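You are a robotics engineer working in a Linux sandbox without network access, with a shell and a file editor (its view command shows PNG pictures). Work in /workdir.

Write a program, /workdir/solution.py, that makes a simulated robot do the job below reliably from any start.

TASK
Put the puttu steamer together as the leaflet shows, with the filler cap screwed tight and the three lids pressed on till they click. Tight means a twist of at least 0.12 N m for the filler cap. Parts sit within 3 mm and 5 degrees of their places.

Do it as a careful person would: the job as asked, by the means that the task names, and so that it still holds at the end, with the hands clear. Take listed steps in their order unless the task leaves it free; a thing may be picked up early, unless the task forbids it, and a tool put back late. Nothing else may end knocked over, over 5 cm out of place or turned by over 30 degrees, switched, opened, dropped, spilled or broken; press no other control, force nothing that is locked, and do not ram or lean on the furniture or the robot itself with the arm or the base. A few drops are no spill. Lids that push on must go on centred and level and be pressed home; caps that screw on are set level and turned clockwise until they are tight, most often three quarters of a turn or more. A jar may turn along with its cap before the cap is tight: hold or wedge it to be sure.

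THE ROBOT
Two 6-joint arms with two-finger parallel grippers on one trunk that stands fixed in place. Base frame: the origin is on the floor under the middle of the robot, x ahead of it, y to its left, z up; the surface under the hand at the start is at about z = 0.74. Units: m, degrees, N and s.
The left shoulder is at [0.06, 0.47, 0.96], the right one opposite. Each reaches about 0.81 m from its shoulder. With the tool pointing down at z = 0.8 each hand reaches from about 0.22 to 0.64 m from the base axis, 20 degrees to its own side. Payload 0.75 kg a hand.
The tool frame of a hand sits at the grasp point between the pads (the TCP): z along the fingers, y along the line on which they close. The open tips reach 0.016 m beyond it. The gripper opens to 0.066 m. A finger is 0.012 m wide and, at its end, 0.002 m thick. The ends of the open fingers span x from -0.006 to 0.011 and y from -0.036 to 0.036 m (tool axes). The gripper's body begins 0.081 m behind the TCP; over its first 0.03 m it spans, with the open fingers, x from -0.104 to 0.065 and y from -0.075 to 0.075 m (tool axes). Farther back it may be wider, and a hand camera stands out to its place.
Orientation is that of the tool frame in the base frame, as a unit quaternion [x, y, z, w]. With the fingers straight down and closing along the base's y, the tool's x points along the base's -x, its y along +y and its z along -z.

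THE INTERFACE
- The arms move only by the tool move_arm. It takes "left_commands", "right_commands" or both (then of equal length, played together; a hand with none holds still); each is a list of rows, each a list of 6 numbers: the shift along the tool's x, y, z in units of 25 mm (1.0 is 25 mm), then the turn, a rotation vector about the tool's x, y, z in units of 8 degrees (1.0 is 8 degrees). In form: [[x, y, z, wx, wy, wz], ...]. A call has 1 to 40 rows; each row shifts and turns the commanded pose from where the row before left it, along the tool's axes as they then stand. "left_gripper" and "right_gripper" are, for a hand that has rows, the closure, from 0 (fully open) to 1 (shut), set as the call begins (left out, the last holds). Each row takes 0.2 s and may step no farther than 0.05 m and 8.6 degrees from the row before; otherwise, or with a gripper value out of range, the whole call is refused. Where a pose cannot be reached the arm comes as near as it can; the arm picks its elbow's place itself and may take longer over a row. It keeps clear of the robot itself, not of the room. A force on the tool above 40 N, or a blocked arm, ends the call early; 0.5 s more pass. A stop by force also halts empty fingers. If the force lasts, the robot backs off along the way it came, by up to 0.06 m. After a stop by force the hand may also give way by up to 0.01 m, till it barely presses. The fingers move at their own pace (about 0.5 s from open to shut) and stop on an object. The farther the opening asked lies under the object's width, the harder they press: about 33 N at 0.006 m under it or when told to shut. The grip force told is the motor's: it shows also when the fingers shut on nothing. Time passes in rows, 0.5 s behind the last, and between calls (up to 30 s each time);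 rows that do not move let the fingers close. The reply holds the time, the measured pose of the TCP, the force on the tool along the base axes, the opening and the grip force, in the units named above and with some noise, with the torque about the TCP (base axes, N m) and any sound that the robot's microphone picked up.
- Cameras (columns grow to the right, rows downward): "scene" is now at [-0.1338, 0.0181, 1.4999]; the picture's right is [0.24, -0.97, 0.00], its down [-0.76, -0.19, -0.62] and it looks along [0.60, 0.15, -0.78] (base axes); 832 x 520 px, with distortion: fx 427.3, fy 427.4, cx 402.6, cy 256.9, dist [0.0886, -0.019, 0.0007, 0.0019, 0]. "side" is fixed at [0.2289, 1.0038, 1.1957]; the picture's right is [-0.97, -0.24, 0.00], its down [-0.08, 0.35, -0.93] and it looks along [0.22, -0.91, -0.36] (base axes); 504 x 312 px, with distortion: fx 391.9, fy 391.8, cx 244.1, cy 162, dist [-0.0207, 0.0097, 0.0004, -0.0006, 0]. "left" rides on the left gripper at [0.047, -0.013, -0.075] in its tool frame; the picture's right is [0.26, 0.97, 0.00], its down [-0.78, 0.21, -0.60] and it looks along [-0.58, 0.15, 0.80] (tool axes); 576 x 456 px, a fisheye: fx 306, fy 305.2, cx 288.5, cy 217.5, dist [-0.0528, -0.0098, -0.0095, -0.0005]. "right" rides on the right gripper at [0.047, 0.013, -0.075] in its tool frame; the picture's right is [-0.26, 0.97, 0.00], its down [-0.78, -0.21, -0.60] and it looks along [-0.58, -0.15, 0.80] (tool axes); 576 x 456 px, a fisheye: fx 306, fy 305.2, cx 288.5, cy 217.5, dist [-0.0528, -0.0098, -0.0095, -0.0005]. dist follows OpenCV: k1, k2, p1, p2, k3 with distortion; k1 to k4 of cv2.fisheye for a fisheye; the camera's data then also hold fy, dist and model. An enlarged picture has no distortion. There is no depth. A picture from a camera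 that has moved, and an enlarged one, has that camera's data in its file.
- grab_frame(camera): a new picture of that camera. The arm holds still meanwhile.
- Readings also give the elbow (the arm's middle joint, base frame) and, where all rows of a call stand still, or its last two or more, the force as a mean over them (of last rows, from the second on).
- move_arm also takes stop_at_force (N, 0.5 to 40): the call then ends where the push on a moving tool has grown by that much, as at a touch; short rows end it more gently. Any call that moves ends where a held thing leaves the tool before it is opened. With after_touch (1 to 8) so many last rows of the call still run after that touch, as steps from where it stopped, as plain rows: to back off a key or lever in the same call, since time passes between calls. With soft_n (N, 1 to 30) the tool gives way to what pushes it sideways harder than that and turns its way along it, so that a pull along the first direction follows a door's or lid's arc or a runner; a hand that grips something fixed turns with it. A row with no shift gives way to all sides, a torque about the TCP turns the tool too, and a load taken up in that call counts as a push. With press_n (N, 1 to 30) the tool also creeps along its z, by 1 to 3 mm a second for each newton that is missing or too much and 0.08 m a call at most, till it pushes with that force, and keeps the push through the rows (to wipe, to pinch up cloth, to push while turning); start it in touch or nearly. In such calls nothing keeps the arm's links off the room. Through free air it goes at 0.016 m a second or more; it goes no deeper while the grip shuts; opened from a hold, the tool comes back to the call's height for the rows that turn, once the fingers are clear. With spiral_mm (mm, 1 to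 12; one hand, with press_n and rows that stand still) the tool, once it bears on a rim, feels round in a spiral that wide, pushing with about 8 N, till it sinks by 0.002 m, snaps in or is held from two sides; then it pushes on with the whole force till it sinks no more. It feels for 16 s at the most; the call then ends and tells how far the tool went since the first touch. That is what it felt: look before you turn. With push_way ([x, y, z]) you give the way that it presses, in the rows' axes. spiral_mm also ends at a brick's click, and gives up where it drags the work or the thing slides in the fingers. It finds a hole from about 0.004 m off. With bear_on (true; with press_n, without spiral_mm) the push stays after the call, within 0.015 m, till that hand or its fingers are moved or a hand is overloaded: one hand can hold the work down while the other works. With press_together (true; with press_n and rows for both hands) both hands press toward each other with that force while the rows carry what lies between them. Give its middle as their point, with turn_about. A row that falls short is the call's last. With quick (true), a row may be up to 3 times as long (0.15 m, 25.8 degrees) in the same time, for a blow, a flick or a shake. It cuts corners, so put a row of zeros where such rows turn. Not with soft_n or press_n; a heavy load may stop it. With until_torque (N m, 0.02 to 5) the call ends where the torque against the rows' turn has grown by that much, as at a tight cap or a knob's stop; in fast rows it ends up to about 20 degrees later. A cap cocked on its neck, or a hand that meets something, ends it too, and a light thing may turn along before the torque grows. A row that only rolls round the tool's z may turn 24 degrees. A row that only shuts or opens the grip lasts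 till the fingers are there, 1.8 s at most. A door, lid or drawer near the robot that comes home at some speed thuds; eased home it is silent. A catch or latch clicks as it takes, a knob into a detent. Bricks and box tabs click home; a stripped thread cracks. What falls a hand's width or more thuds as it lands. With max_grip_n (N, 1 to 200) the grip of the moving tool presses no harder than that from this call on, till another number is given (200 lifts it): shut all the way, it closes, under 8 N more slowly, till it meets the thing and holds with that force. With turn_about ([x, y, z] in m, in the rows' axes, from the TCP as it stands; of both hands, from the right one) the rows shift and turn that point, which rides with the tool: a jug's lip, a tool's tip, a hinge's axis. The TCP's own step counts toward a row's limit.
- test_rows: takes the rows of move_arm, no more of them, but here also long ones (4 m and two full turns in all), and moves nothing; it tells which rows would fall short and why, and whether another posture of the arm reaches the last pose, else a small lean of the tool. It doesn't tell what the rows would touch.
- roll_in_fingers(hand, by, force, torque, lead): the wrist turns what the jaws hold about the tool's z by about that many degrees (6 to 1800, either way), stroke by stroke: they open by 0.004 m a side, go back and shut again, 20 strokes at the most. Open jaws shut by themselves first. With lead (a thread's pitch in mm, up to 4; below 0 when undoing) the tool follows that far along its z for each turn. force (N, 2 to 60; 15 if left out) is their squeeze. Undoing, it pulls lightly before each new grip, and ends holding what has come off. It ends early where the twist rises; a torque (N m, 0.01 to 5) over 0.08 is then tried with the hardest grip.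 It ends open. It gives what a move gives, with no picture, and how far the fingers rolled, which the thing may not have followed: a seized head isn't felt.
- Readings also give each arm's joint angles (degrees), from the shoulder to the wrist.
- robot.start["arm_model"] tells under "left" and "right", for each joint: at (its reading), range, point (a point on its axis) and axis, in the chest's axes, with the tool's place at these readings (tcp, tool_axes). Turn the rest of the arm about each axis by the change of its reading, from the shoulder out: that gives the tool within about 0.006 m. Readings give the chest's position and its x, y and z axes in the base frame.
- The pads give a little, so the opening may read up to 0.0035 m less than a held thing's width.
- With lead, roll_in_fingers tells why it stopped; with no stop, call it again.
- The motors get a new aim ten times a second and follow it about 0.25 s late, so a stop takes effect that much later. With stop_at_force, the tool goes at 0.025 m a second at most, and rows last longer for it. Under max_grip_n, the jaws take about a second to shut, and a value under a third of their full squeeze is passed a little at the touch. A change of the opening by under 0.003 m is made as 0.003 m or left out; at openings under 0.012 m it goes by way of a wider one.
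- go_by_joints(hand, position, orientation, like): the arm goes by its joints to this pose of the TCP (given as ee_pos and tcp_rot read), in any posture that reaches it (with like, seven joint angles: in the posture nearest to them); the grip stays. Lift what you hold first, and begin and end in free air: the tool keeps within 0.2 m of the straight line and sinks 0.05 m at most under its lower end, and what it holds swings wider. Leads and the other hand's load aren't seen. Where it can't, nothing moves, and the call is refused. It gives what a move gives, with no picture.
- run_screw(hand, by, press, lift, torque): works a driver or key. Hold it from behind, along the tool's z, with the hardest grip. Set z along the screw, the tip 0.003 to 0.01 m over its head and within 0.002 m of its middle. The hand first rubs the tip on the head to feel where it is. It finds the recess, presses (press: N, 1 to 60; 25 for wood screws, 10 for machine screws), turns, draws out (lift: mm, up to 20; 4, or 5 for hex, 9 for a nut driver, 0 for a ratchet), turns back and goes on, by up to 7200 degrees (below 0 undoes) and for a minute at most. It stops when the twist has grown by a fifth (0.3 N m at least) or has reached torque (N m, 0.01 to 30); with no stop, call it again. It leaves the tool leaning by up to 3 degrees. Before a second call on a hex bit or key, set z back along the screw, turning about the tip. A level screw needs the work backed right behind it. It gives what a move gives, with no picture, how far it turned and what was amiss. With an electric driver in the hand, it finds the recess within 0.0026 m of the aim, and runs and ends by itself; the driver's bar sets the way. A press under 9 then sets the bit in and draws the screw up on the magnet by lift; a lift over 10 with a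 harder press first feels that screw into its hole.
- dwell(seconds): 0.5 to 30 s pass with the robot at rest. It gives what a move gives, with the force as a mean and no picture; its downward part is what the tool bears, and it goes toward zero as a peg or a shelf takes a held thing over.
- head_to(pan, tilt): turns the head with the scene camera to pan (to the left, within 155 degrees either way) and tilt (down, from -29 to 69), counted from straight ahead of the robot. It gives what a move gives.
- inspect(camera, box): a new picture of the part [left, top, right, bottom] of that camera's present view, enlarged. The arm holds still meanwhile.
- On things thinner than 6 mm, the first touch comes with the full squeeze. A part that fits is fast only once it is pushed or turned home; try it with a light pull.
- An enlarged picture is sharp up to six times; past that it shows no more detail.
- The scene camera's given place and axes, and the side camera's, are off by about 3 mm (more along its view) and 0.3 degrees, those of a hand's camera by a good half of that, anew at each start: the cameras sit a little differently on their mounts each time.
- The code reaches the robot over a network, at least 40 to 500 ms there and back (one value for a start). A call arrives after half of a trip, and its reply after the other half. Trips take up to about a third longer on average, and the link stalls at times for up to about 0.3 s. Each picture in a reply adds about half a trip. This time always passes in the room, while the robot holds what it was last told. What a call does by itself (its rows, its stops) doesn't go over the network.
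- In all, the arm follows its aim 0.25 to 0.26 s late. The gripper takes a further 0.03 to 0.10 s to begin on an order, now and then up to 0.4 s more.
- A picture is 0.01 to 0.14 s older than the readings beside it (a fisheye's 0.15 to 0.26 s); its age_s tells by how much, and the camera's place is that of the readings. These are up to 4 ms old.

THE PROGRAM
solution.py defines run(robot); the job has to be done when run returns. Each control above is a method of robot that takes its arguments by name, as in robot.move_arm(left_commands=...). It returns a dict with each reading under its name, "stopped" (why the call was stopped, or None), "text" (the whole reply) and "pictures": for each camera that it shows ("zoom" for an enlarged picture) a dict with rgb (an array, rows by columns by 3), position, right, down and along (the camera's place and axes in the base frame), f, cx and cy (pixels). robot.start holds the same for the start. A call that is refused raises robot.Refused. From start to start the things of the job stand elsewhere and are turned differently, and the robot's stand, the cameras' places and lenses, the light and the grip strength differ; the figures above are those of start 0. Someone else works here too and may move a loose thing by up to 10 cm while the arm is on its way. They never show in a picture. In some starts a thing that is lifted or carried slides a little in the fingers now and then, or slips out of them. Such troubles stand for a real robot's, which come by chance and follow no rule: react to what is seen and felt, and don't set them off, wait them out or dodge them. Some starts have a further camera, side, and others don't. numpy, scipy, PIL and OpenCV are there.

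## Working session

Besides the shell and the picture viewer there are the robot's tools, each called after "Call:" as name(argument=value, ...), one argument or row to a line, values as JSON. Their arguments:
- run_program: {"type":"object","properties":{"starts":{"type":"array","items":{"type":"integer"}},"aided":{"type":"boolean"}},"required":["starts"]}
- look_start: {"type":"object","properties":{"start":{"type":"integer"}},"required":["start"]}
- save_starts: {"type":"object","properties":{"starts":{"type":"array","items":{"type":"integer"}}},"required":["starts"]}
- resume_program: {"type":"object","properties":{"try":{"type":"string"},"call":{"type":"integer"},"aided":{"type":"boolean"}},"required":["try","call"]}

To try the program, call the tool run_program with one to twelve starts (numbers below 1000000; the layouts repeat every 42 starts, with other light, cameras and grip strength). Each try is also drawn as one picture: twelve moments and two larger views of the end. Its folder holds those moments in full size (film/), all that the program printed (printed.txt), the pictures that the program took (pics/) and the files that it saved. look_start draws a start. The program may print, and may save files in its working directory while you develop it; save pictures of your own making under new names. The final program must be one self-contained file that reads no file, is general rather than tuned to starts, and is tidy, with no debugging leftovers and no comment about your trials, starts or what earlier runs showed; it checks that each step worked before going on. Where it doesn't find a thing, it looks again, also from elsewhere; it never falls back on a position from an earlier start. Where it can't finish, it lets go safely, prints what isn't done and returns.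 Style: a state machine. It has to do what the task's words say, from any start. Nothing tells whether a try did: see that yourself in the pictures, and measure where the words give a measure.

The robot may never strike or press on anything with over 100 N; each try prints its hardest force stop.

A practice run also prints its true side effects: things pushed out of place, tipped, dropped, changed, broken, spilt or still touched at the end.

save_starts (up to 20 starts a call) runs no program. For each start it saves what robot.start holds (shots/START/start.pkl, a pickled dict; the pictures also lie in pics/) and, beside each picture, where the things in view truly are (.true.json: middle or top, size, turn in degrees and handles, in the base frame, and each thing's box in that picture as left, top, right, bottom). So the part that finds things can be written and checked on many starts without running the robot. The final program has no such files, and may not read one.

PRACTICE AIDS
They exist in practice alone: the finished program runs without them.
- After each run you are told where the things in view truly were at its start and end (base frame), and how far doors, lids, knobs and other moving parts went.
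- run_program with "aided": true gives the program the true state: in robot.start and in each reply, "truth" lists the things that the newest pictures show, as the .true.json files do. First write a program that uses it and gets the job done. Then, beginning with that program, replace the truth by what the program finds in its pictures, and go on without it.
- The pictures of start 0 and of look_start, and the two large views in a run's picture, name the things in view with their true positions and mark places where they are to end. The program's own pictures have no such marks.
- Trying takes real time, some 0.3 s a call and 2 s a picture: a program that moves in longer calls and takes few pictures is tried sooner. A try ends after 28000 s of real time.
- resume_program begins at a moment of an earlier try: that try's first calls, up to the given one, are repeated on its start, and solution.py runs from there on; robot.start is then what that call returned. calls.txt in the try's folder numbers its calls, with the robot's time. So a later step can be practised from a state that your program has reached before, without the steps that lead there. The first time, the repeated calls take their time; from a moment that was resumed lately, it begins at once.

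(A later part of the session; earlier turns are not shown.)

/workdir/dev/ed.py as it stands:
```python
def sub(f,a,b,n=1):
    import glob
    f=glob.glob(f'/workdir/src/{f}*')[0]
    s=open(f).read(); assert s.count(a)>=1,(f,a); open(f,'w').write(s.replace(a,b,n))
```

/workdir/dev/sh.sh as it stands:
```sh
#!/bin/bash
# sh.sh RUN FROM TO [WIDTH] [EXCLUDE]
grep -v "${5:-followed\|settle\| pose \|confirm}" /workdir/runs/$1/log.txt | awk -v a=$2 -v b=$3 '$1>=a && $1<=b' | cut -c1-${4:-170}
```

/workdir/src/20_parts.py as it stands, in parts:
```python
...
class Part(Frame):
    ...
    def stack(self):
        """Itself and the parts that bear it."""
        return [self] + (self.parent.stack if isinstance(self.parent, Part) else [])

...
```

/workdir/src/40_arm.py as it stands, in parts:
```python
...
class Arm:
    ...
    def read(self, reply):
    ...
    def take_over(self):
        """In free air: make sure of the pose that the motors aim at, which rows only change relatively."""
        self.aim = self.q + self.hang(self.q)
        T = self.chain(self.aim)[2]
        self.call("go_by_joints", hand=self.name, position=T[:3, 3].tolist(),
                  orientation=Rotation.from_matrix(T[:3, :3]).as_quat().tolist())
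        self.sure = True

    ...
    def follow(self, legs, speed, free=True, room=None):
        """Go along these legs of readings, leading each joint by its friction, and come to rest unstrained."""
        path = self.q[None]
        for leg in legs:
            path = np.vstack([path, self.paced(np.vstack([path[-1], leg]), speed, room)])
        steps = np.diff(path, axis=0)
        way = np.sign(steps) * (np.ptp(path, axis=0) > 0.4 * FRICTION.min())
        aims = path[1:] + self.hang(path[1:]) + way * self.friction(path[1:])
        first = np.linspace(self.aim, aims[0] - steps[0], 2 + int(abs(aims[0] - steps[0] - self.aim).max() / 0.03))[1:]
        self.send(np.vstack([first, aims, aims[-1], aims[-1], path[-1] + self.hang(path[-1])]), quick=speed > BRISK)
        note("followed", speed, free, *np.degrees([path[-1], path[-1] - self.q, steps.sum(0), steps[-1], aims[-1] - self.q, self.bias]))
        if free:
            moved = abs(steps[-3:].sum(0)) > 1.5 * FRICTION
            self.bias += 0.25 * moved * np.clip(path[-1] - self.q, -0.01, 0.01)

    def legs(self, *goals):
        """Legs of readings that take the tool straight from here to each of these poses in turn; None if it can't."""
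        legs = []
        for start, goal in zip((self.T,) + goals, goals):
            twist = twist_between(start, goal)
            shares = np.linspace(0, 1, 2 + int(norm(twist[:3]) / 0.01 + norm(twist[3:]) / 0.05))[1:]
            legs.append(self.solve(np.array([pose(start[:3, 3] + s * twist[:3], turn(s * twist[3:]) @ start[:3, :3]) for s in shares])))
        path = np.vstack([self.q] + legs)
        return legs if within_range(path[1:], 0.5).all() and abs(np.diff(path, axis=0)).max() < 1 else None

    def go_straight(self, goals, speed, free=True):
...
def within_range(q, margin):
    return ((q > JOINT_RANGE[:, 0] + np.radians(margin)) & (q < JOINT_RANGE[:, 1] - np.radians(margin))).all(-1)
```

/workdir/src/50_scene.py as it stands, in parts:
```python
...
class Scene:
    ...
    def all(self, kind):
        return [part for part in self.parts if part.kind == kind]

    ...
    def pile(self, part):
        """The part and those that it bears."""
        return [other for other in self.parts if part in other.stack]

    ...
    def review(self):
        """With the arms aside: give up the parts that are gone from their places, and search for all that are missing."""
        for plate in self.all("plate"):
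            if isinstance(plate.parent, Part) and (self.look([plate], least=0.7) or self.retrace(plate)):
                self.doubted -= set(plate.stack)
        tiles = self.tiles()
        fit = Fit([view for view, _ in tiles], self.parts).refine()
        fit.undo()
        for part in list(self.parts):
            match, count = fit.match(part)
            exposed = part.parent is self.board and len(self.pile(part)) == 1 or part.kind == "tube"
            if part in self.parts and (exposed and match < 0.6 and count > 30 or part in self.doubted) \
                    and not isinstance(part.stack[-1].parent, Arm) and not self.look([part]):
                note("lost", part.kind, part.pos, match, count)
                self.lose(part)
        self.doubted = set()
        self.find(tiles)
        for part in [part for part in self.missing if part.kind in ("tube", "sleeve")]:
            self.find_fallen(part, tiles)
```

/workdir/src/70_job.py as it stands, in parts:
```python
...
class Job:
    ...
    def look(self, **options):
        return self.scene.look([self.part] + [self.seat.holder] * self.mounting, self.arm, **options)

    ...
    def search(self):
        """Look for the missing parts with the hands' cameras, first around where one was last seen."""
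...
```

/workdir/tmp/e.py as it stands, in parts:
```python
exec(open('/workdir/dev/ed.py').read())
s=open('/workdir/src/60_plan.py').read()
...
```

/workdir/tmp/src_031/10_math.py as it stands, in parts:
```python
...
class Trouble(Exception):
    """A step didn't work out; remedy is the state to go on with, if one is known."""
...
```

View /workdir/runs/034_start47/film.png

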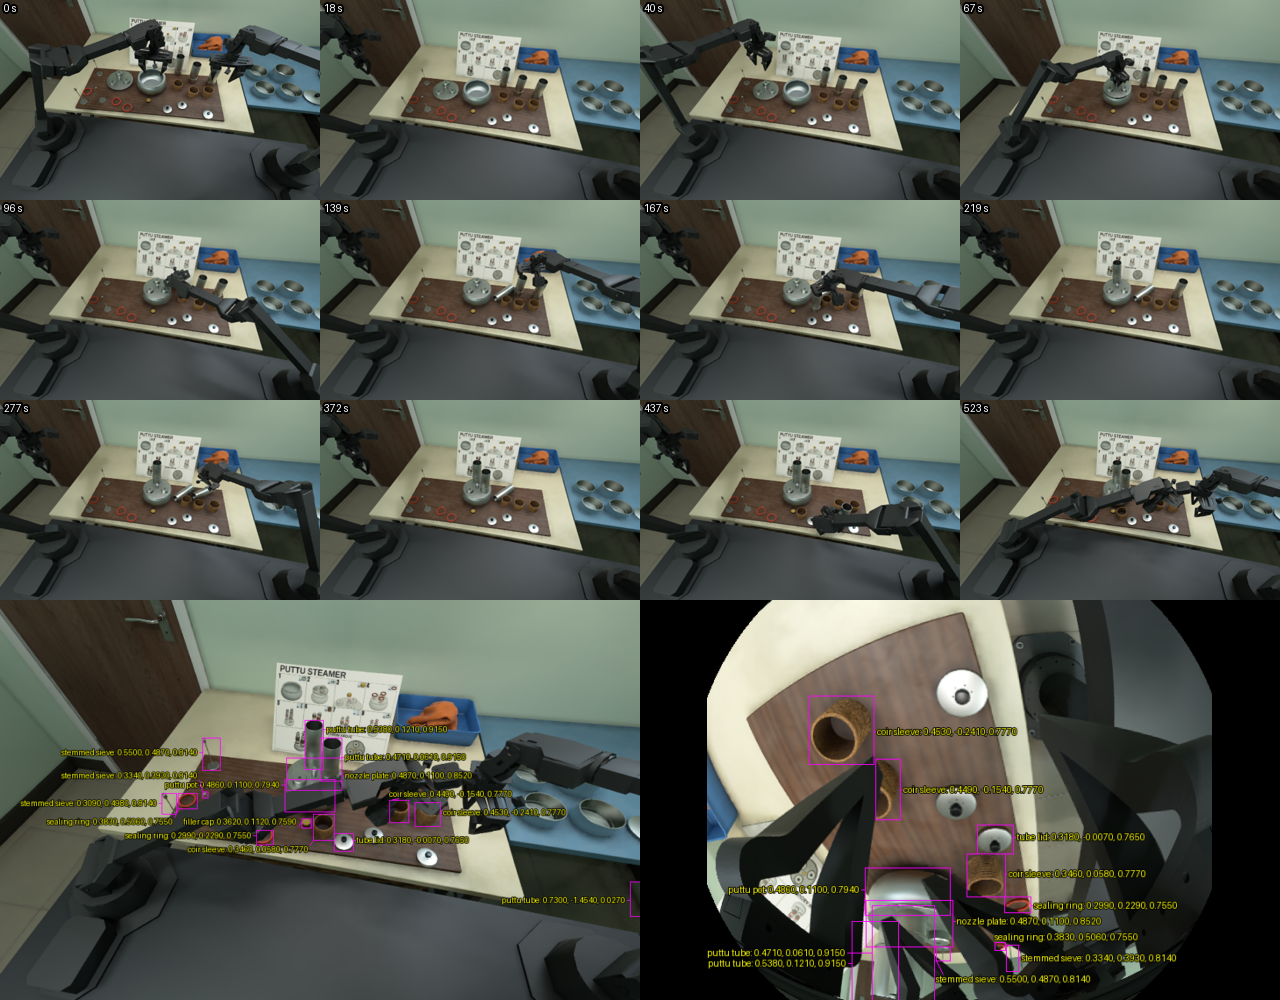

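```bash
cd /workdir; n=$(grep "TOPPLE" runs/034_start50/log.txt | awk '{print $1}'|head -1); dev/sh.sh 034_start50 33 40 150; echo ...; grep -n "state\|TROUBLE\|grasp\|plans\|seen" runs/034_start50/log.txt | awk -F: '{print $2}' | awk -v a=$n '$1>=a' | cut -c1-120 | head -90
```

```text
  33   54.8 look True 0 0.97/508 plate 0.96/371 u 3.2 low:
  33   54.8 state grasp [('plate', 0)] left cpu 15 wall 127
  35   59.9 grasp plate 0.0174 [-0.23 -0.79  1.2   0.08 -0.11 -0.05]
  36   62.4 state carry [('plate', 0)] left cpu 15 wall 138
  36   62.4 way 0.0096 [-25.79  54.16  50.72  -2.96  74.     8.32] 0.0
  38   68.3 state align [('plate', 0)] left cpu 15 wall 145
  40   68.3 look True 0 0.95/286 plate 0.99/211 pot 0.00/0 | 0.93/1070 plate 0.92/547 pot 0.86/98 u 1.9 low:
  40   68.3 seen [-1.15  0.43 23.64] 0.41 [-0.04 -0.24  0.08  0.09 -0.01  0.1 ]
...
  75  139.0 TROUBLE toppled on purpose
  75  139.0 state recover [('tube', 1)] left cpu 21 wall 230
  79  158.3 state review [('tube', 1)] left cpu 21 wall 244
  89  160.9 state resume [('tube', 1)] left cpu 40 wall 287
  89  160.9 state choose [('tube', 1)] left cpu 40 wall 287
  89  160.9 plans [(9.6, 'left', array([0.57, 0.  , 0.77]), 66)]
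  89  160.9 state approach [('tube', 1)] left cpu 41 wall 289
  92  186.7 state grasp [('tube', 1)] left cpu 41 wall 294
  96  219.4 TROUBLE the fingers don't get round the tube
  96  219.4 state recover [('tube', 1)] left cpu 41 wall 316
  99  234.0 state review [('tube', 1)] left cpu 41 wall 327
 109  240.0 state search [('tube', 1)] left cpu 45 wall 344
 158  340.6 state resume [('tube', 1)] left cpu 57 wall 485
 158  340.6 state choose [('tube', 1)] left cpu 57 wall 485
 158  340.6 state review [('tube', 1)] left cpu 57 wall 485
 172  343.8 state search [('tube', 1)] left cpu 81 wall 544
 221  475.4 state resume [('tube', 1)] left cpu 91 wall 664
 221  475.4 state choose [('tube', 0)] left cpu 91 wall 664
 221  475.4 state review [('tube', 0)] left cpu 91 wall 664
 232  478.7 state search [('tube', 0)] left cpu 110 wall 706
 281  604.7 state resume [('tube', 0)] left cpu 121 wall 822
 281  604.7 state choose [('tube', 0)] left cpu 121 wall 822
 281  604.7 plans [(8.8, 'left', array([0.57, 0.01, 0.78]), 66)]
 281  604.7 state approach [('tube', 0)] left cpu 122 wall 823
 284  613.6 state grasp [('tube', 0)] left cpu 122 wall 834
 290  626.2 grasp tube 0.049 [ -0.45   0.03   3.58 -10.77   8.86   1.43]
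 291  628.9 state carry [('tube', 0)] left cpu 122 wall 870
 294  645.4 state align [('tube', 0)] left cpu 124 wall 889
 296  645.4 seen [-2.09  2.14 25.27] 2.6368 [ 0.07  0.44  0.01  0.08 -0.44  0.63]
 304  660.0 state enter [('tube', 0)] left cpu 125 wall 914
 304  660.0 state lower [('tube', 0)] left cpu 125 wall 914
 305  662.6 state release [('tube', 0)] left cpu 125 wall 922
 308  668.3 state check [('tube', 0)] left cpu 125 wall 930
 310  668.3 state choose [('tube', 1)] left cpu 126 wall 934
 310  668.3 plans [(3.4, 'right', array([ 0.65, -0.16,  0.75]), 38)]
 310  668.3 state approach [('tube', 1)] right cpu 127 wall 935
 313  678.8 state grasp [('tube', 1)] right cpu 127 wall 945
 315  684.1 grasp tube 0.0488 [-0.38 -0.41  0.87 -0.13  0.24 -0.05]
 316  686.6 state carry [('tube', 1)] right cpu 127 wall 954
 318  692.7 state align [('tube', 1)] right cpu 127 wall 962
 320  692.7 seen [-1.35  0.97 21.45] 0.6708 [ 0.13 -0.89 -0.54  0.35  0.08  0.29]
 321  696.3 state lower [('tube', 1)] right cpu 128 wall 969
 322  698.3 state release [('tube', 1)] right cpu 128 wall 973
 324  701.9 state choose [('tube', 1)] right cpu 128 wall 976
 324  701.9 state review [('tube', 1)] right cpu 128 wall 976
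 335  706.0 state resume [('tube', 1)] right cpu 148 wall 1023
 335  706.0 state choose [('tube', 1)] right cpu 148 wall 1023
 335  706.0 plans [(5.0, 'left', array([0.69, 0.33, 0.77]), 50), (0.9, 'left', array([ 0.45, -0.07,  0.75]), 38)]
 335  706.0 state approach [('tube', 1)] left cpu 148 wall 1024
 337  733.9 state grasp [('tube', 1)] left cpu 149 wall 1031
 347  753.0 grasp tube 0.0492 [ -4.52  -0.     5.1  -15.56  21.06   0.13]
 347  753.0 state carry [('tube', 1)] left cpu 149 wall 1064
 350  762.1 state align [('tube', 1)] left cpu 149 wall 1076
 354  762.1 TROUBLE the tube is not seen in the hand over its place
 354  762.1 state recover [('tube', 1)] left cpu 158 wall 1094
 356  775.2 state set_down [('tube', 1)] left cpu 158 wall 1104
 356  775.2 state carry [('tube', 1)] left cpu 158 wall 1104
 359  787.3 state align [('tube', 1)] left cpu 159 wall 1119
 363  787.3 TROUBLE the tube is not seen in the hand over its place
 363  787.3 state recover [('tube', 1)] left cpu 166 wall 1134
 365  798.2 state review [('tube', 1)] left cpu 166 wall 1143
 365  798.2 TROUBLE no free way for the left arm
 365  798.2 state recover [('tube', 1)] left cpu 168 wall 1146
 367  803.9 state review [('tube', 1)] left cpu 168 wall 1152
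 367  803.9 TROUBLE no free way for the left arm
 367  803.9 state recover [('tube', 1)] left cpu 171 wall 1155
 369  809.4 state set_down [('tube', 1)] left cpu 171 wall 1161
 369  809.4 state carry [('tube', 1)] left cpu 171 wall 1161
 370  812.4 state align [('tube', 1)] left cpu 171 wall 1165
 374  812.4 TROUBLE the tube is not seen in the hand over its place
 374  812.4 state recover [('tube', 1)] left cpu 178 wall 1181
 376  823.5 state set_down [('tube', 1)] left cpu 178 wall 1192
 376  823.5 state carry [('tube', 1)] left cpu 178 wall 1192
 377  827.1 state align [('tube', 1)] left cpu 178 wall 1197
 379  827.1 seen [-31.89  39.29  29.77] 20.072 [-12.13  44.61  16.74 -16.81   2.03 -11.22]
 379  827.1 state carry [('tube', 1)] left cpu 180 wall 1202
 381  835.4 state align [('tube', 1)] left cpu 180 wall 1214
 383  835.4 seen [ 3.11 17.88 29.72] 6.3854 [-2.18 12.47 -0.4  -4.3  -0.83 -2.43]
 383  835.4 state carry [('tube', 1)] left cpu 182 wall 1218
 384  840.0 state align [('tube', 1)] left cpu 182 wall 1223
 386  840.0 seen [ 2.24  5.97 27.82] 1.3579 [-0.12  0.14 -0.22 -0.02 -0.06 -0.04]
 388  845.4 state lower [('tube', 1)] left cpu 183 wall 1232
 389  847.7 state release [('tube', 1)] left cpu 183 wall 1235
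 391  851.3 state choose [('tube', 1)] left cpu 183 wall 1239
 391  851.3 state finish [('tube', 1)] left cpu 183 wall 1239
 392  854.0 state review [('tube', 1)] left cpu 183 wall 1242
```

View /workdir/runs/034_start50/film.png

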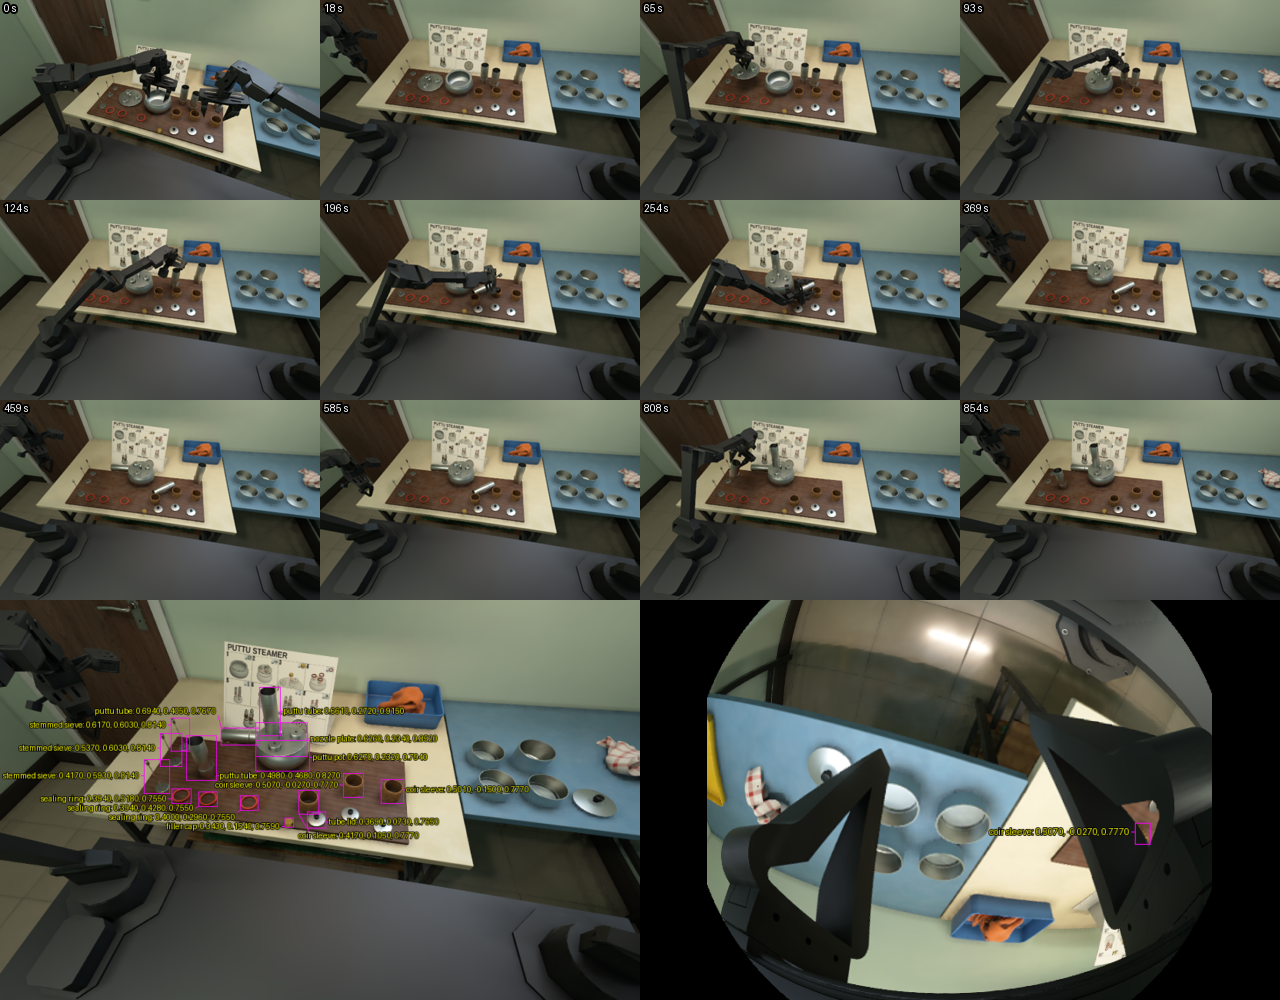

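```bash
cd /workdir; python3 - <<'E'
import glob,re,numpy as np
for f in sorted(glob.glob('runs/034_*/log.txt')+glob.glob('runs/031_*/log.txt')):
    st=''; worst=np.zeros(6); out=[]
    for l in open(f):
        m=re.search(r"state (\w+)",l)
        if m: st=m[1]
        if 'TOPPLE' in l: out.append('  TOPPLE')
        if ' followed ' in l:
            v=[np.array(x.split(),float) for x in re.findall(r'\[([^\]]*)\]',l)]
            if abs(v[1]).max()>4: out.append(f"  {l.split()[0]} {st} {l.split()[4]} goal {v[0].round().astype(int).tolist()} err {v[1].round().astype(int).tolist()} moved {v[2].round().astype(int).tolist()}")
            else: worst=np.maximum(worst,abs(v[1]))
    print(f.split('/')[1],worst); print('\n'.join(out[:14])) if out else 0
E
```

```text
031_start104 [0.59 1.06 1.83 0.88 1.07 1.04]
031_start74 [1.04 1.4  2.52 0.69 1.12 1.39]
031_start75 [0.56 1.16 1.73 0.94 1.   1.06]
031_start76 [0.53 0.97 1.44 0.67 0.94 0.84]
031_start77 [0.52 0.73 1.31 0.7  0.81 0.58]
031_start78 [1.18 1.26 3.06 1.47 1.51 1.33]
031_start79 [0.79 1.22 1.85 0.85 0.98 1.16]
031_start80 [0.49 0.8  0.93 0.74 0.63 0.82]
031_start81 [0.67 1.05 2.54 0.64 1.25 0.74]
031_start86 [0.69 0.61 0.83 0.94 0.88 1.08]
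031_start88 [0.41 1.08 1.44 0.76 0.9  0.96]
031_start90 [0.45 1.5  2.11 0.7  1.07 0.81]
034_start1 [0.8  2.13 2.54 3.97 1.57 2.36]
  90 carry True goal [36, 46, 91, 166, 28, -2] err [1, -1, 13, 65, 19, -67] moved [2, -13, 51, 153, -19, -160]
  TOPPLE
  96 recover True goal [35, 41, 76, 48, 12, 118] err [0, -10, 27, 30, -27, -33] moved [0, -6, -2, -52, 2, 53]
  97 review True goal [-25, -5, 94, 0, 93, -60] err [-11, -17, 30, 6, -22, -7] moved [-60, -56, 45, -18, 54, -212]
  106 approach True goal [36, 43, 77, 1, 36, -3] err [47, 22, 31, 9, -90, 51] moved [50, 32, 14, 7, -79, 50]
  111 grasp True goal [36, 51, 79, 2, 26, -4] err [23, 38, -31, -4, -25, 25] moved [47, 30, 32, 10, -99, 50]
  113 recover True goal [13, 8, 104, 5, 62, -28] err [31, 4, 29, 11, -47, 31] moved [0, -5, -6, -1, 11, 1]
  114 review True goal [-25, -5, 94, 0, 93, -60] err [-1, -24, 50, 15, -32, 15] moved [-7, -9, 18, 6, -16, -1]
  123 approach True goal [36, 43, 77, 1, 36, -3] err [66, 45, -9, 10, -69, 67] moved [60, 24, 34, 17, -90, 72]
  127 grasp True goal [36, 51, 79, 2, 26, -4] err [20, 11, -17, -4, -4, 28] moved [66, 53, -7, 10, -78, 66]
  129 recover True goal [16, 33, 94, 5, 39, -31] err [21, 1, 7, 6, -15, 21] moved [0, -7, -1, -1, 8, 2]
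  130 review True goal [-25, -5, 94, 0, 93, -60] err [10, -29, 50, 11, -20, 19] moved [-20, -38, 7, 1, 39, -8]
  139 approach True goal [40, 44, 77, -18, 37, 12] err [77, 43, -9, -13, -59, 89] moved [75, 20, 34, -7, -76, 91]
  143 recover True goal [-37, 2, 74, -4, 106, -77] err [7, -45, 70, 14, -17, 18] moved [0, 2, -12, 0, 11, -1]
034_start47 [0.94 1.28 1.17 0.6  1.15 0.88]
  TOPPLE
  TOPPLE
  198 carry True goal [-64, 48, 85, 168, 22, -12] err [2, -1, 12, 84, 15, -87] moved [4, -17, 57, 156, -30, -166]
  TOPPLE
  204 recover True goal [-66, 44, 71, 36, 10, 124] err [1, -8, 22, 20, -24, -23] moved [0, -5, -2, -54, 3, 54]
  205 review True goal [26, -5, 94, -3, 92, 60] err [94, -78, 90, -16, 26, -95] moved [93, -58, 45, -19, 58, -87]
034_start50 [2.85 3.88 2.98 3.79 1.27 3.58]
  73 carry True goal [-41, 49, 85, 173, 21, -12] err [1, -1, 14, 118, 17, -120] moved [4, -18, 60, 165, -29, -173]
  TOPPLE
  79 recover True goal [-42, 45, 68, 20, 10, 144] err [1, -11, 30, 12, -28, -15] moved [0, -5, -3, -36, 6, 37]
  80 review True goal [26, -6, 95, -3, 90, 61] err [70, -78, 91, -11, 29, -100] moved [70, -61, 56, -11, 52, -98]
  91 approach True goal [-46, 56, 57, 23, 42, -9] err [3, 1, 8, 12, 7, -184] moved [-2, -17, 54, 14, -19, -170]
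  96 grasp True goal [-46, 63, 58, 27, 35, -14] err [0, 9, -14, -90, 8, -11] moved [3, 8, 9, 17, 0, -189]
  99 recover True goal [-46, 48, 70, 104, 25, 11] err [10, 5, -10, -56, 8, -20] moved [0, -6, -1, -13, -3, 14]
  101 review True goal [26, -6, 94, -3, 90, 61] err [77, -63, 92, -84, 15, -46] moved [82, -50, 14, -163, 74, 30]
  111 search True goal [21, 35, 72, -15, 54, 36] err [71, -16, -26, -190, 0, -34] moved [72, -22, 70, -96, -21, -71]
  116 search True goal [22, 25, 82, -3, 72, 81] err [26, -30, 20, -14, 15, 27] moved [72, -26, -16, -177, 17, 11]
  118 search True goal [7, 34, 75, -17, 55, 43] err [15, -45, 55, -35, -17, -8] moved [11, -20, 12, -29, -2, -11]
  121 search True goal [-1, 19, 90, -3, 69, 48] err [7, -59, 71, -21, -2, -3] moved [7, -59, 71, -20, -2, -3]
  124 search True goal [-7, 41, 63, -18, 61, 48] err [3, -6, -1, -1, 0, 1] moved [0, -38, 43, -36, -10, -3]
  126 search True goal [36, -9, 121, -3, 66, 35] err [6, -4, 0, -5, 1, 6] moved [46, -56, 58, 14, 6, -12]
034_start53 [0.81 1.16 1.66 0.62 0.8  1.04]
  TOPPLE
  TOPPLE
034_start54 [0.52 1.2  0.88 0.45 0.63 0.86]
  TOPPLE
  TOPPLE
034_start61 [0.31 0.52 0.73 1.23 0.64 1.06]
  TOPPLE
```

```bash
cd /workdir; python3 - <<'E'
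exec(open('/workdir/dev/ed.py').read())
sub('40','''        if free:
            moved =''','''        if abs(path[-1] - self.q).max() > 0.15:
            self.take_over()
            raise Trouble(f"the {self.name} arm didn't get where it was sent")
        if free:
            moved =''')
sub('40','''        return legs if within_range(path[1:], 0.5).all() and abs(np.diff(path, axis=0)).max() < 1 else None
''','''        smooth = abs(np.diff(path, axis=0)).max() < 0.5 and path[1:, 4].min() > min(0.14, self.q[4])  # the wrist must not flip
        return legs if smooth and within_range(path[1:], 0.5).all() else None
''')
E
n=$(grep "get round" runs/034_start53/log.txt | awk '{print $1}'|head -1); dev/sh.sh 034_start53 $((n-16)) 200 170 "settle\| pose \|confirm\|fallen \|followed 0.28" | head -70; echo; n=$(grep "STOPPED.*limit" runs/034_start1/log.txt | awk '{print $1}'|head -1); dev/sh.sh 034_start1 $((n-6)) $((n+22)) 200 "\| pose \|confirm\|fallen \|followed 0.28"
```

```text
 122  264.7 followed 0.07 True [ 48.37  42.95  75.27 -67.56  47.56 -99.61] [ 0.02  0.08  0.15 -0.09  0.22  0.17] [ 0.   -5.63 -1.89  6.6   1.91 -9.83] [ 0.   -0.49 -0.26 
 122  264.7 state review [('tube', 1)] right cpu 57 wall 400
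 124  268.9 look True 0 0.89/1001 plate 0.88/606 u 1.0 low:tube 0.03/32
 131  268.9 look False 0 0.64/1055 sleeve 0.31/318 u 2.5 low:sleeve 0.31/318,tube 0.17/134
 131  268.9 look True 1 0.84/1058 sleeve 0.97/321 u 4.4 low:tube 0.17/134
 132  268.9 look False 0 0.80/1159 tube 0.17/283 u 1.3 low:tube 0.17/283
 132  268.9 look False 1 0.86/1173 tube 0.49/297 u 4.2 low:tube 0.49/297
 132  268.9 look True 3 0.90/1157 tube 0.61/281 u 2.9 low:
 133  268.9 fallen! [ 522.5  -173.18  776.27] [-0.92  0.39 -0.02] 0.9373 280
 133  268.9 state resume [('tube', 1)] right cpu 76 wall 450
 133  268.9 state choose [('tube', 1)] right cpu 76 wall 450
 133  268.9 plans [(5.7, 'right', array([ 0.6 , -0.01,  0.81]), 82)]
 133  268.9 state approach [('tube', 1)] right cpu 78 wall 453
 135  297.0 look False 0 0.82/895 tube 0.30/152 u 2.8 low:tube 0.30/152
 135  297.0 look False 1 0.82/891 tube 0.34/152 u 2.9 low:tube 0.34/152
 135  297.0 look True 3 0.86/863 tube 0.57/120 u 3.5 low:tube 0.57/120
 135  297.0 state grasp [('tube', 1)] right cpu 80 wall 461
 136  303.7 followed 0.045 True [ 26.55  71.14  45.1   40.98  46.06 125.75] [ 0.22  1.16 -0.13 -0.62  0.29  0.68] [  0.32   6.14  13.68  11.28 -25.8   -2.16] [ 0.    0.43
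 136  303.7 TROUBLE the fingers don't get round the tube
 136  303.7 state recover [('tube', 1)] right cpu 80 wall 470
 138  307.5 followed 0.07 True [ 26.34  64.41  45.08  38.64  50.37 129.51] [ 0.01 -0.32  0.08  0.15  0.05  0.18] [ 0.   -5.56 -0.15 -2.86  4.64  4.39] [ 0.   -0.48 -0.12 
 138  307.5 state review [('tube', 1)] right cpu 80 wall 482
 140  311.9 look True 0 0.90/969 plate 0.87/606 u 0.4 low:
 147  311.9 look False 0 0.79/1139 tube 0.13/265 u 3.9 low:tube 0.13/265
 147  311.9 look False 1 0.86/1163 tube 0.53/289 u 4.8 low:tube 0.53/289
 147  311.9 look True 3 0.89/1151 tube 0.59/277 u 3.5 low:tube 0.59/277
 147  311.9 state resume [('tube', 1)] right cpu 82 wall 501
 147  311.9 state choose [('tube', 1)] right cpu 82 wall 501
 147  311.9 plans [(5.8, 'right', array([ 0.6 , -0.01,  0.8 ]), 82)]
 147  311.9 state approach [('tube', 1)] right cpu 85 wall 503
 149  322.9 look False 0 0.78/820 tube 0.19/152 u 2.2 low:tube 0.19/152
 149  322.9 look False 1 0.80/824 tube 0.31/156 u 2.5 low:tube 0.31/156
 149  322.9 look False 3 0.81/826 tube 0.42/169 u 2.7 low:tube 0.42/169
 149  322.9 TROUBLE the tube is not where it was
 149  322.9 state recover [('tube', 1)] right cpu 86 wall 512
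 151  327.9 followed 0.07 True [ 28.31  56.61  37.83  22.02  65.77 131.76] [ 0.03  0.46  0.   -0.17  0.21  0.11] [ 0.   -2.42 -6.1  -1.36  8.09  2.99] [ 0.   -0.15 -0.74 
 151  327.9 state review [('tube', 1)] right cpu 86 wall 517
 153  332.0 look True 0 0.89/969 plate 0.87/606 u 0.2 low:
 160  332.0 look True 0 0.88/1171 tube 0.59/277 u 1.7 low:tube 0.59/277
 160  332.0 look True 1 0.89/1171 tube 0.60/277 u 1.8 low:tube 0.60/277
 160  332.0 look True 3 0.89/1171 tube 0.61/277 u 1.7 low:
 160  332.0 state resume [('tube', 1)] right cpu 89 wall 535
 160  332.0 state choose [('tube', 1)] right cpu 89 wall 535
 160  332.0 plans [(6.2, 'right', array([ 0.6 , -0.01,  0.8 ]), 82)]
 160  332.0 state approach [('tube', 1)] right cpu 91 wall 538
 162  343.3 look False 0 0.80/821 tube 0.23/153 u 2.1 low:tube 0.23/153
 162  343.3 look False 1 0.81/821 tube 0.37/153 u 2.6 low:tube 0.37/153
 162  343.3 look False 3 0.82/827 tube 0.39/168 u 2.8 low:tube 0.39/168
 162  343.3 TROUBLE the tube is not where it was
 162  343.3 state recover [('tube', 1)] right cpu 92 wall 547
 164  348.3 followed 0.07 True [ 28.16  56.2   38.63  22.29  65.29 131.26] [ 0.16  0.16 -0.31 -0.07  0.32  0.42] [ 0.   -2.48 -6.   -1.4   8.04  3.04] [ 0.   -0.16 -0.72 
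 164  348.3 state review [('tube', 1)] right cpu 92 wall 551
 166  352.5 look True 0 0.89/969 plate 0.86/606 u 0.2 low:
 173  352.5 look True 0 0.89/1171 tube 0.60/277 u 0.9 low:tube 0.60/277
 173  352.5 look True 1 0.89/1171 tube 0.61/277 u 1.0 low:
 173  352.5 look True 3 0.89/1171 tube 0.61/277 u 0.9 low:
 173  352.5 state resume [('tube', 1)] right cpu 95 wall 570
 173  352.5 state choose [('tube', 1)] right cpu 95 wall 570
 173  352.5 plans [(6.2, 'right', array([ 0.6 , -0.01,  0.8 ]), 82)]
 173  352.5 state approach [('tube', 1)] right cpu 98 wall 573
 175  364.7 look False 0 0.75/627 tube 0.13/153 u 1.3 low:tube 0.13/153
 175  364.7 look False 1 0.77/631 tube 0.26/157 u 2.1 low:tube 0.26/157
 175  364.7 look False 3 0.82/625 tube 0.51/151 u 2.4 low:tube 0.51/151
 175  364.7 TROUBLE the tube is not where it was
 175  364.7 state recover [('tube', 1)] right cpu 100 wall 584
 177  370.2 followed 0.07 True [ 28.47  57.03  37.28  21.88  65.88 -48.22] [ 0.13 -0.08  0.98  0.11 -0.3  -0.25] [-0.   -2.41 -6.1  -1.34  8.09  2.97] [ 0.   -0.15 -0.74 
 177  370.2 state review [('tube', 1)] right cpu 100 wall 588
 179  374.4 look True 0 0.89/969 plate 0.86/606 u 0.1 low:
 186  374.4 look True 0 0.89/1171 tube 0.61/277 u 0.6 low:
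 186  374.4 look True 1 0.90/1171 tube 0.61/277 u 0.6 low:
```

```bash
cd /workdir; python3 - <<'E'
exec(open('/workdir/dev/ed.py').read())
sub('50','''(exposed and match < 0.6 and count > 30 or part in self.doubted) \\
                    and not isinstance(part.stack[-1].parent, Arm) and not self.look([part]):''','''(exposed and match < 0.7 and count > 30 or part in self.doubted) \\
                    and not isinstance(part.stack[-1].parent, Arm) and not self.look([part], least=0.7 if loose else 0.55):''')
sub('50','''            exposed = part.parent is self.board and len(self.pile(part)) == 1 or part.kind == "tube"
''','''            loose = part.parent is self.board and len(self.pile(part)) == 1
            exposed = loose or part.kind == "tube"
''')
E
grep -n "smooth = abs" src/40_arm.py | cut -c1-60; n=$(grep "STOPPED.*limit" runs/034_start1/log.txt | awk '{print $1}'|head -1); dev/sh.sh 034_start1 $((n-8)) $((n+24)) 180 " pose \|confirm\|fallen \|followed 0.28"; grep -h " grasp tube" runs/034_start{47,54,61}/log.txt | cut -c1-100
```

```text
233:        smooth = abs(np.diff(path, axis=0)).max() < 0.5 
 264  531.7 look True 0 0.86/576 tube 0.96/197 u 1.8 low:plate 0.44/72
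 264  531.7 state grasp [('tube', 2)] right cpu 112 wall 830
 265  535.7 followed 0.045 True [ -5.27  52.14  90.97  72.07  45.42 -98.16] [ 0.09  0.97 -1.47  0.25 -0.   -0.09] [ -0.1    9.62  -1.03   9.42  -2.99 -12.95] [ 0.    0.56 -0.11  0.
 266  537.3 settle [ 6.84  0.35 -2.22] [ 0.12  1.04 -1.58] [ 0.26  1.86 -1.96] [-0.1   0.07 -0.03]
 267  538.9 settle [ 7.07  0.45 -2.21] [ 0.14  1.07 -1.63] [ 0.31  2.08 -2.11] [-0.2   0.23 -0.36]
 268  540.5 settle [ 6.82  0.83 -2.37] [ 0.19  1.07 -1.61] [ 0.4   2.29 -2.18] [-0.19  0.27 -0.39]
 269  542.1 settle [ 6.37  1.1  -2.39] [ 0.22  1.04 -1.54] [ 0.46  2.46 -2.2 ] [-0.18  0.22 -0.33]
 270  543.7 settle [ 6.34  1.23 -2.65] [ 0.23  1.08 -1.56] [ 0.51  2.7  -2.32] [-0.13  0.14 -0.2 ]
 271  545.3 settle [ 6.38  1.46 -2.71] [ 0.26  1.1  -1.59] [ 0.58  2.93 -2.44] [-0.24  0.28 -0.34]
 272  546.5 state recover [('tube', 2)] right cpu 112 wall 844
 274  550.5 followed 0.07 True [ -6.54  44.87  91.11  65.47  51.96 -89.22] [ 0.04 -0.21 -0.06 -0.12  0.21  0.1 ] [ 0.   -7.81  0.84 -5.53  2.61  8.49] [ 0.   -0.72  0.01 -0.53  0.2
 274  550.5 state review [('tube', 2)] right cpu 112 wall 847
 277  554.7 look True 0 0.95/1026 plate 0.93/339 u 0.2 low:
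 284  554.7 look False 0 0.68/515 tube 0.31/254 u 1.4 low:tube 0.31/254
 284  554.7 look True 1 0.98/511 tube 0.99/250 u 2.6 low:
 284  554.7 state resume [('tube', 2)] right cpu 114 wall 861
 284  554.7 state choose [('tube', 2)] right cpu 114 wall 861
 284  554.7 plans [(4.2, 'right', array([ 0.63, -0.31,  0.77]), 50)]
 284  554.7 state approach [('tube', 2)] right cpu 117 wall 865
 286  564.8 look True 0 0.87/629 tube 0.95/184 u 0.8 low:
 286  564.8 state grasp [('tube', 2)] right cpu 117 wall 872
 287  568.9 followed 0.045 True [-4.01 50.5  95.36 79.4  40.29 80.27] [-0.4   0.04  0.91  0.33  0.38  0.18] [ -0.38   9.82   0.23  11.32  -2.28 -14.15] [ 0.    0.6  -0.11  0.58 -0.
 288  570.5 settle [-5.61 -1.79 -3.67] [-0.26  0.    0.9 ] [-0.4   0.    1.28] [-0.01 -0.02  0.03]
 289  572.1 settle [-4.69 -1.22 -2.88] [-0.18  0.    0.74] [-0.36  0.    1.22] [ 0.09 -0.01  0.  ]
 290  573.7 settle [-4.93 -1.09 -2.4 ] [-0.17  0.    0.77] [-0.38  0.    1.34] [ 0.03 -0.04  0.07]
 291  575.3 settle [-4.7  -0.6  -1.93] [-0.1   0.    0.71] [-0.35  0.    1.38] [ 0.1  -0.01  0.  ]
 292  576.9 settle [-4.59 -0.65 -1.4 ] [-0.11  0.    0.69] [-0.39  0.    1.45] [ 0.1   0.01 -0.03]
 293  578.5 settle [-4.01 -0.65 -0.49] [-0.1  0.   0.6] [-0.42  0.    1.45] [ 0.07 -0.    0.03]
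 294  580.1 settle [-3.58 -0.25  0.5 ] [-0.05  0.    0.51] [-0.1   0.    1.46] [ 0.14 -0.02 -0.17]
 295  581.7 settle [-4.34 -1.01  0.01] [-0.14  0.    0.65] [-0.28  0.    1.69] [ 0.07 -0.01 -0.1 ]
 296  583.3 grasp tube 0.0488 [ 4.51  0.97 -0.29 -3.58 -1.51  2.25]
  53   91.0 grasp tube 0.049 [-0.5  -0.52  1.96 -0.01  0.17 -0.23]
  75  146.5 grasp tube 0.049 [-0.11 -0.28  1.05  0.04  0.19  0.09]
  90  181.5 grasp tube 0.049 [ 0.43  0.1   3.42 -0.23 -0.14  0.28]
 109  227.9 grasp tube 0.049 [ 0.22  0.32  0.02 -0.2  -0.19  0.08]
 131  285.2 grasp tube 0.047 [-0.01  1.18 -2.09  0.06  0.19 -0.19]
 147  328.5 grasp tube 0.049 [ 0.77 -0.17  2.15 -0.11 -0.    0.  ]
 180  416.1 grasp tube 0.0481 [-0.26 -0.76  0.74 -0.04 -0.05 -0.06]
 196  460.1 grasp tube 0.0493 [-1.06  0.44 -0.41  0.2  -0.03  0.17]
  54  106.0 grasp tube 0.049 [ 0.22  0.15 -0.12  0.07  0.02 -0.17]
 128  276.3 grasp tube 0.049 [-1.23 -0.88 -0.3   0.    0.09  0.13]
 145  317.1 grasp tube 0.049 [ 1.71 -0.1  -1.34  0.13 -0.15 -0.36]
 164  359.6 grasp tube 0.049 [-0.29 -0.17  2.97  0.2  -0.21 -0.21]
 186  447.6 grasp tube 0.0488 [-0.39  0.31  1.61 -0.1   0.04  0.09]
 202  491.8 grasp tube 0.049 [-0.12 -0.66  1.32 -0.3   0.09  0.34]
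 240  623.8 grasp tube 0.0488 [ 0.99  0.92  3.04  0.78 -0.09 -0.51]
  53  102.9 grasp tube 0.049 [-1.27  0.59  1.05  0.11  0.07 -0.05]
  71  142.8 grasp tube 0.0479 [ 1.03 -1.12  2.95 -0.34 -0.05 -0.02]
  93  212.0 grasp tube 0.0491 [-0.97 -0.87  0.39 -0.    0.06  0.05]
 108  250.1 grasp tube 0.0488 [ 0.41 -1.06 -1.13 -0.06 -0.1   0.45]
```

```bash
cd /workdir; ls; wc -l src/*
```

```text
dev
pics
runs
shots
solution.py
src
src_old
start0
tmp
   168 src/10_math.py
   140 src/20_parts.py
   207 src/30_vision.py
   280 src/40_arm.py
   287 src/50_scene.py
   265 src/60_plan.py
   689 src/70_job.py
  2036 total
```

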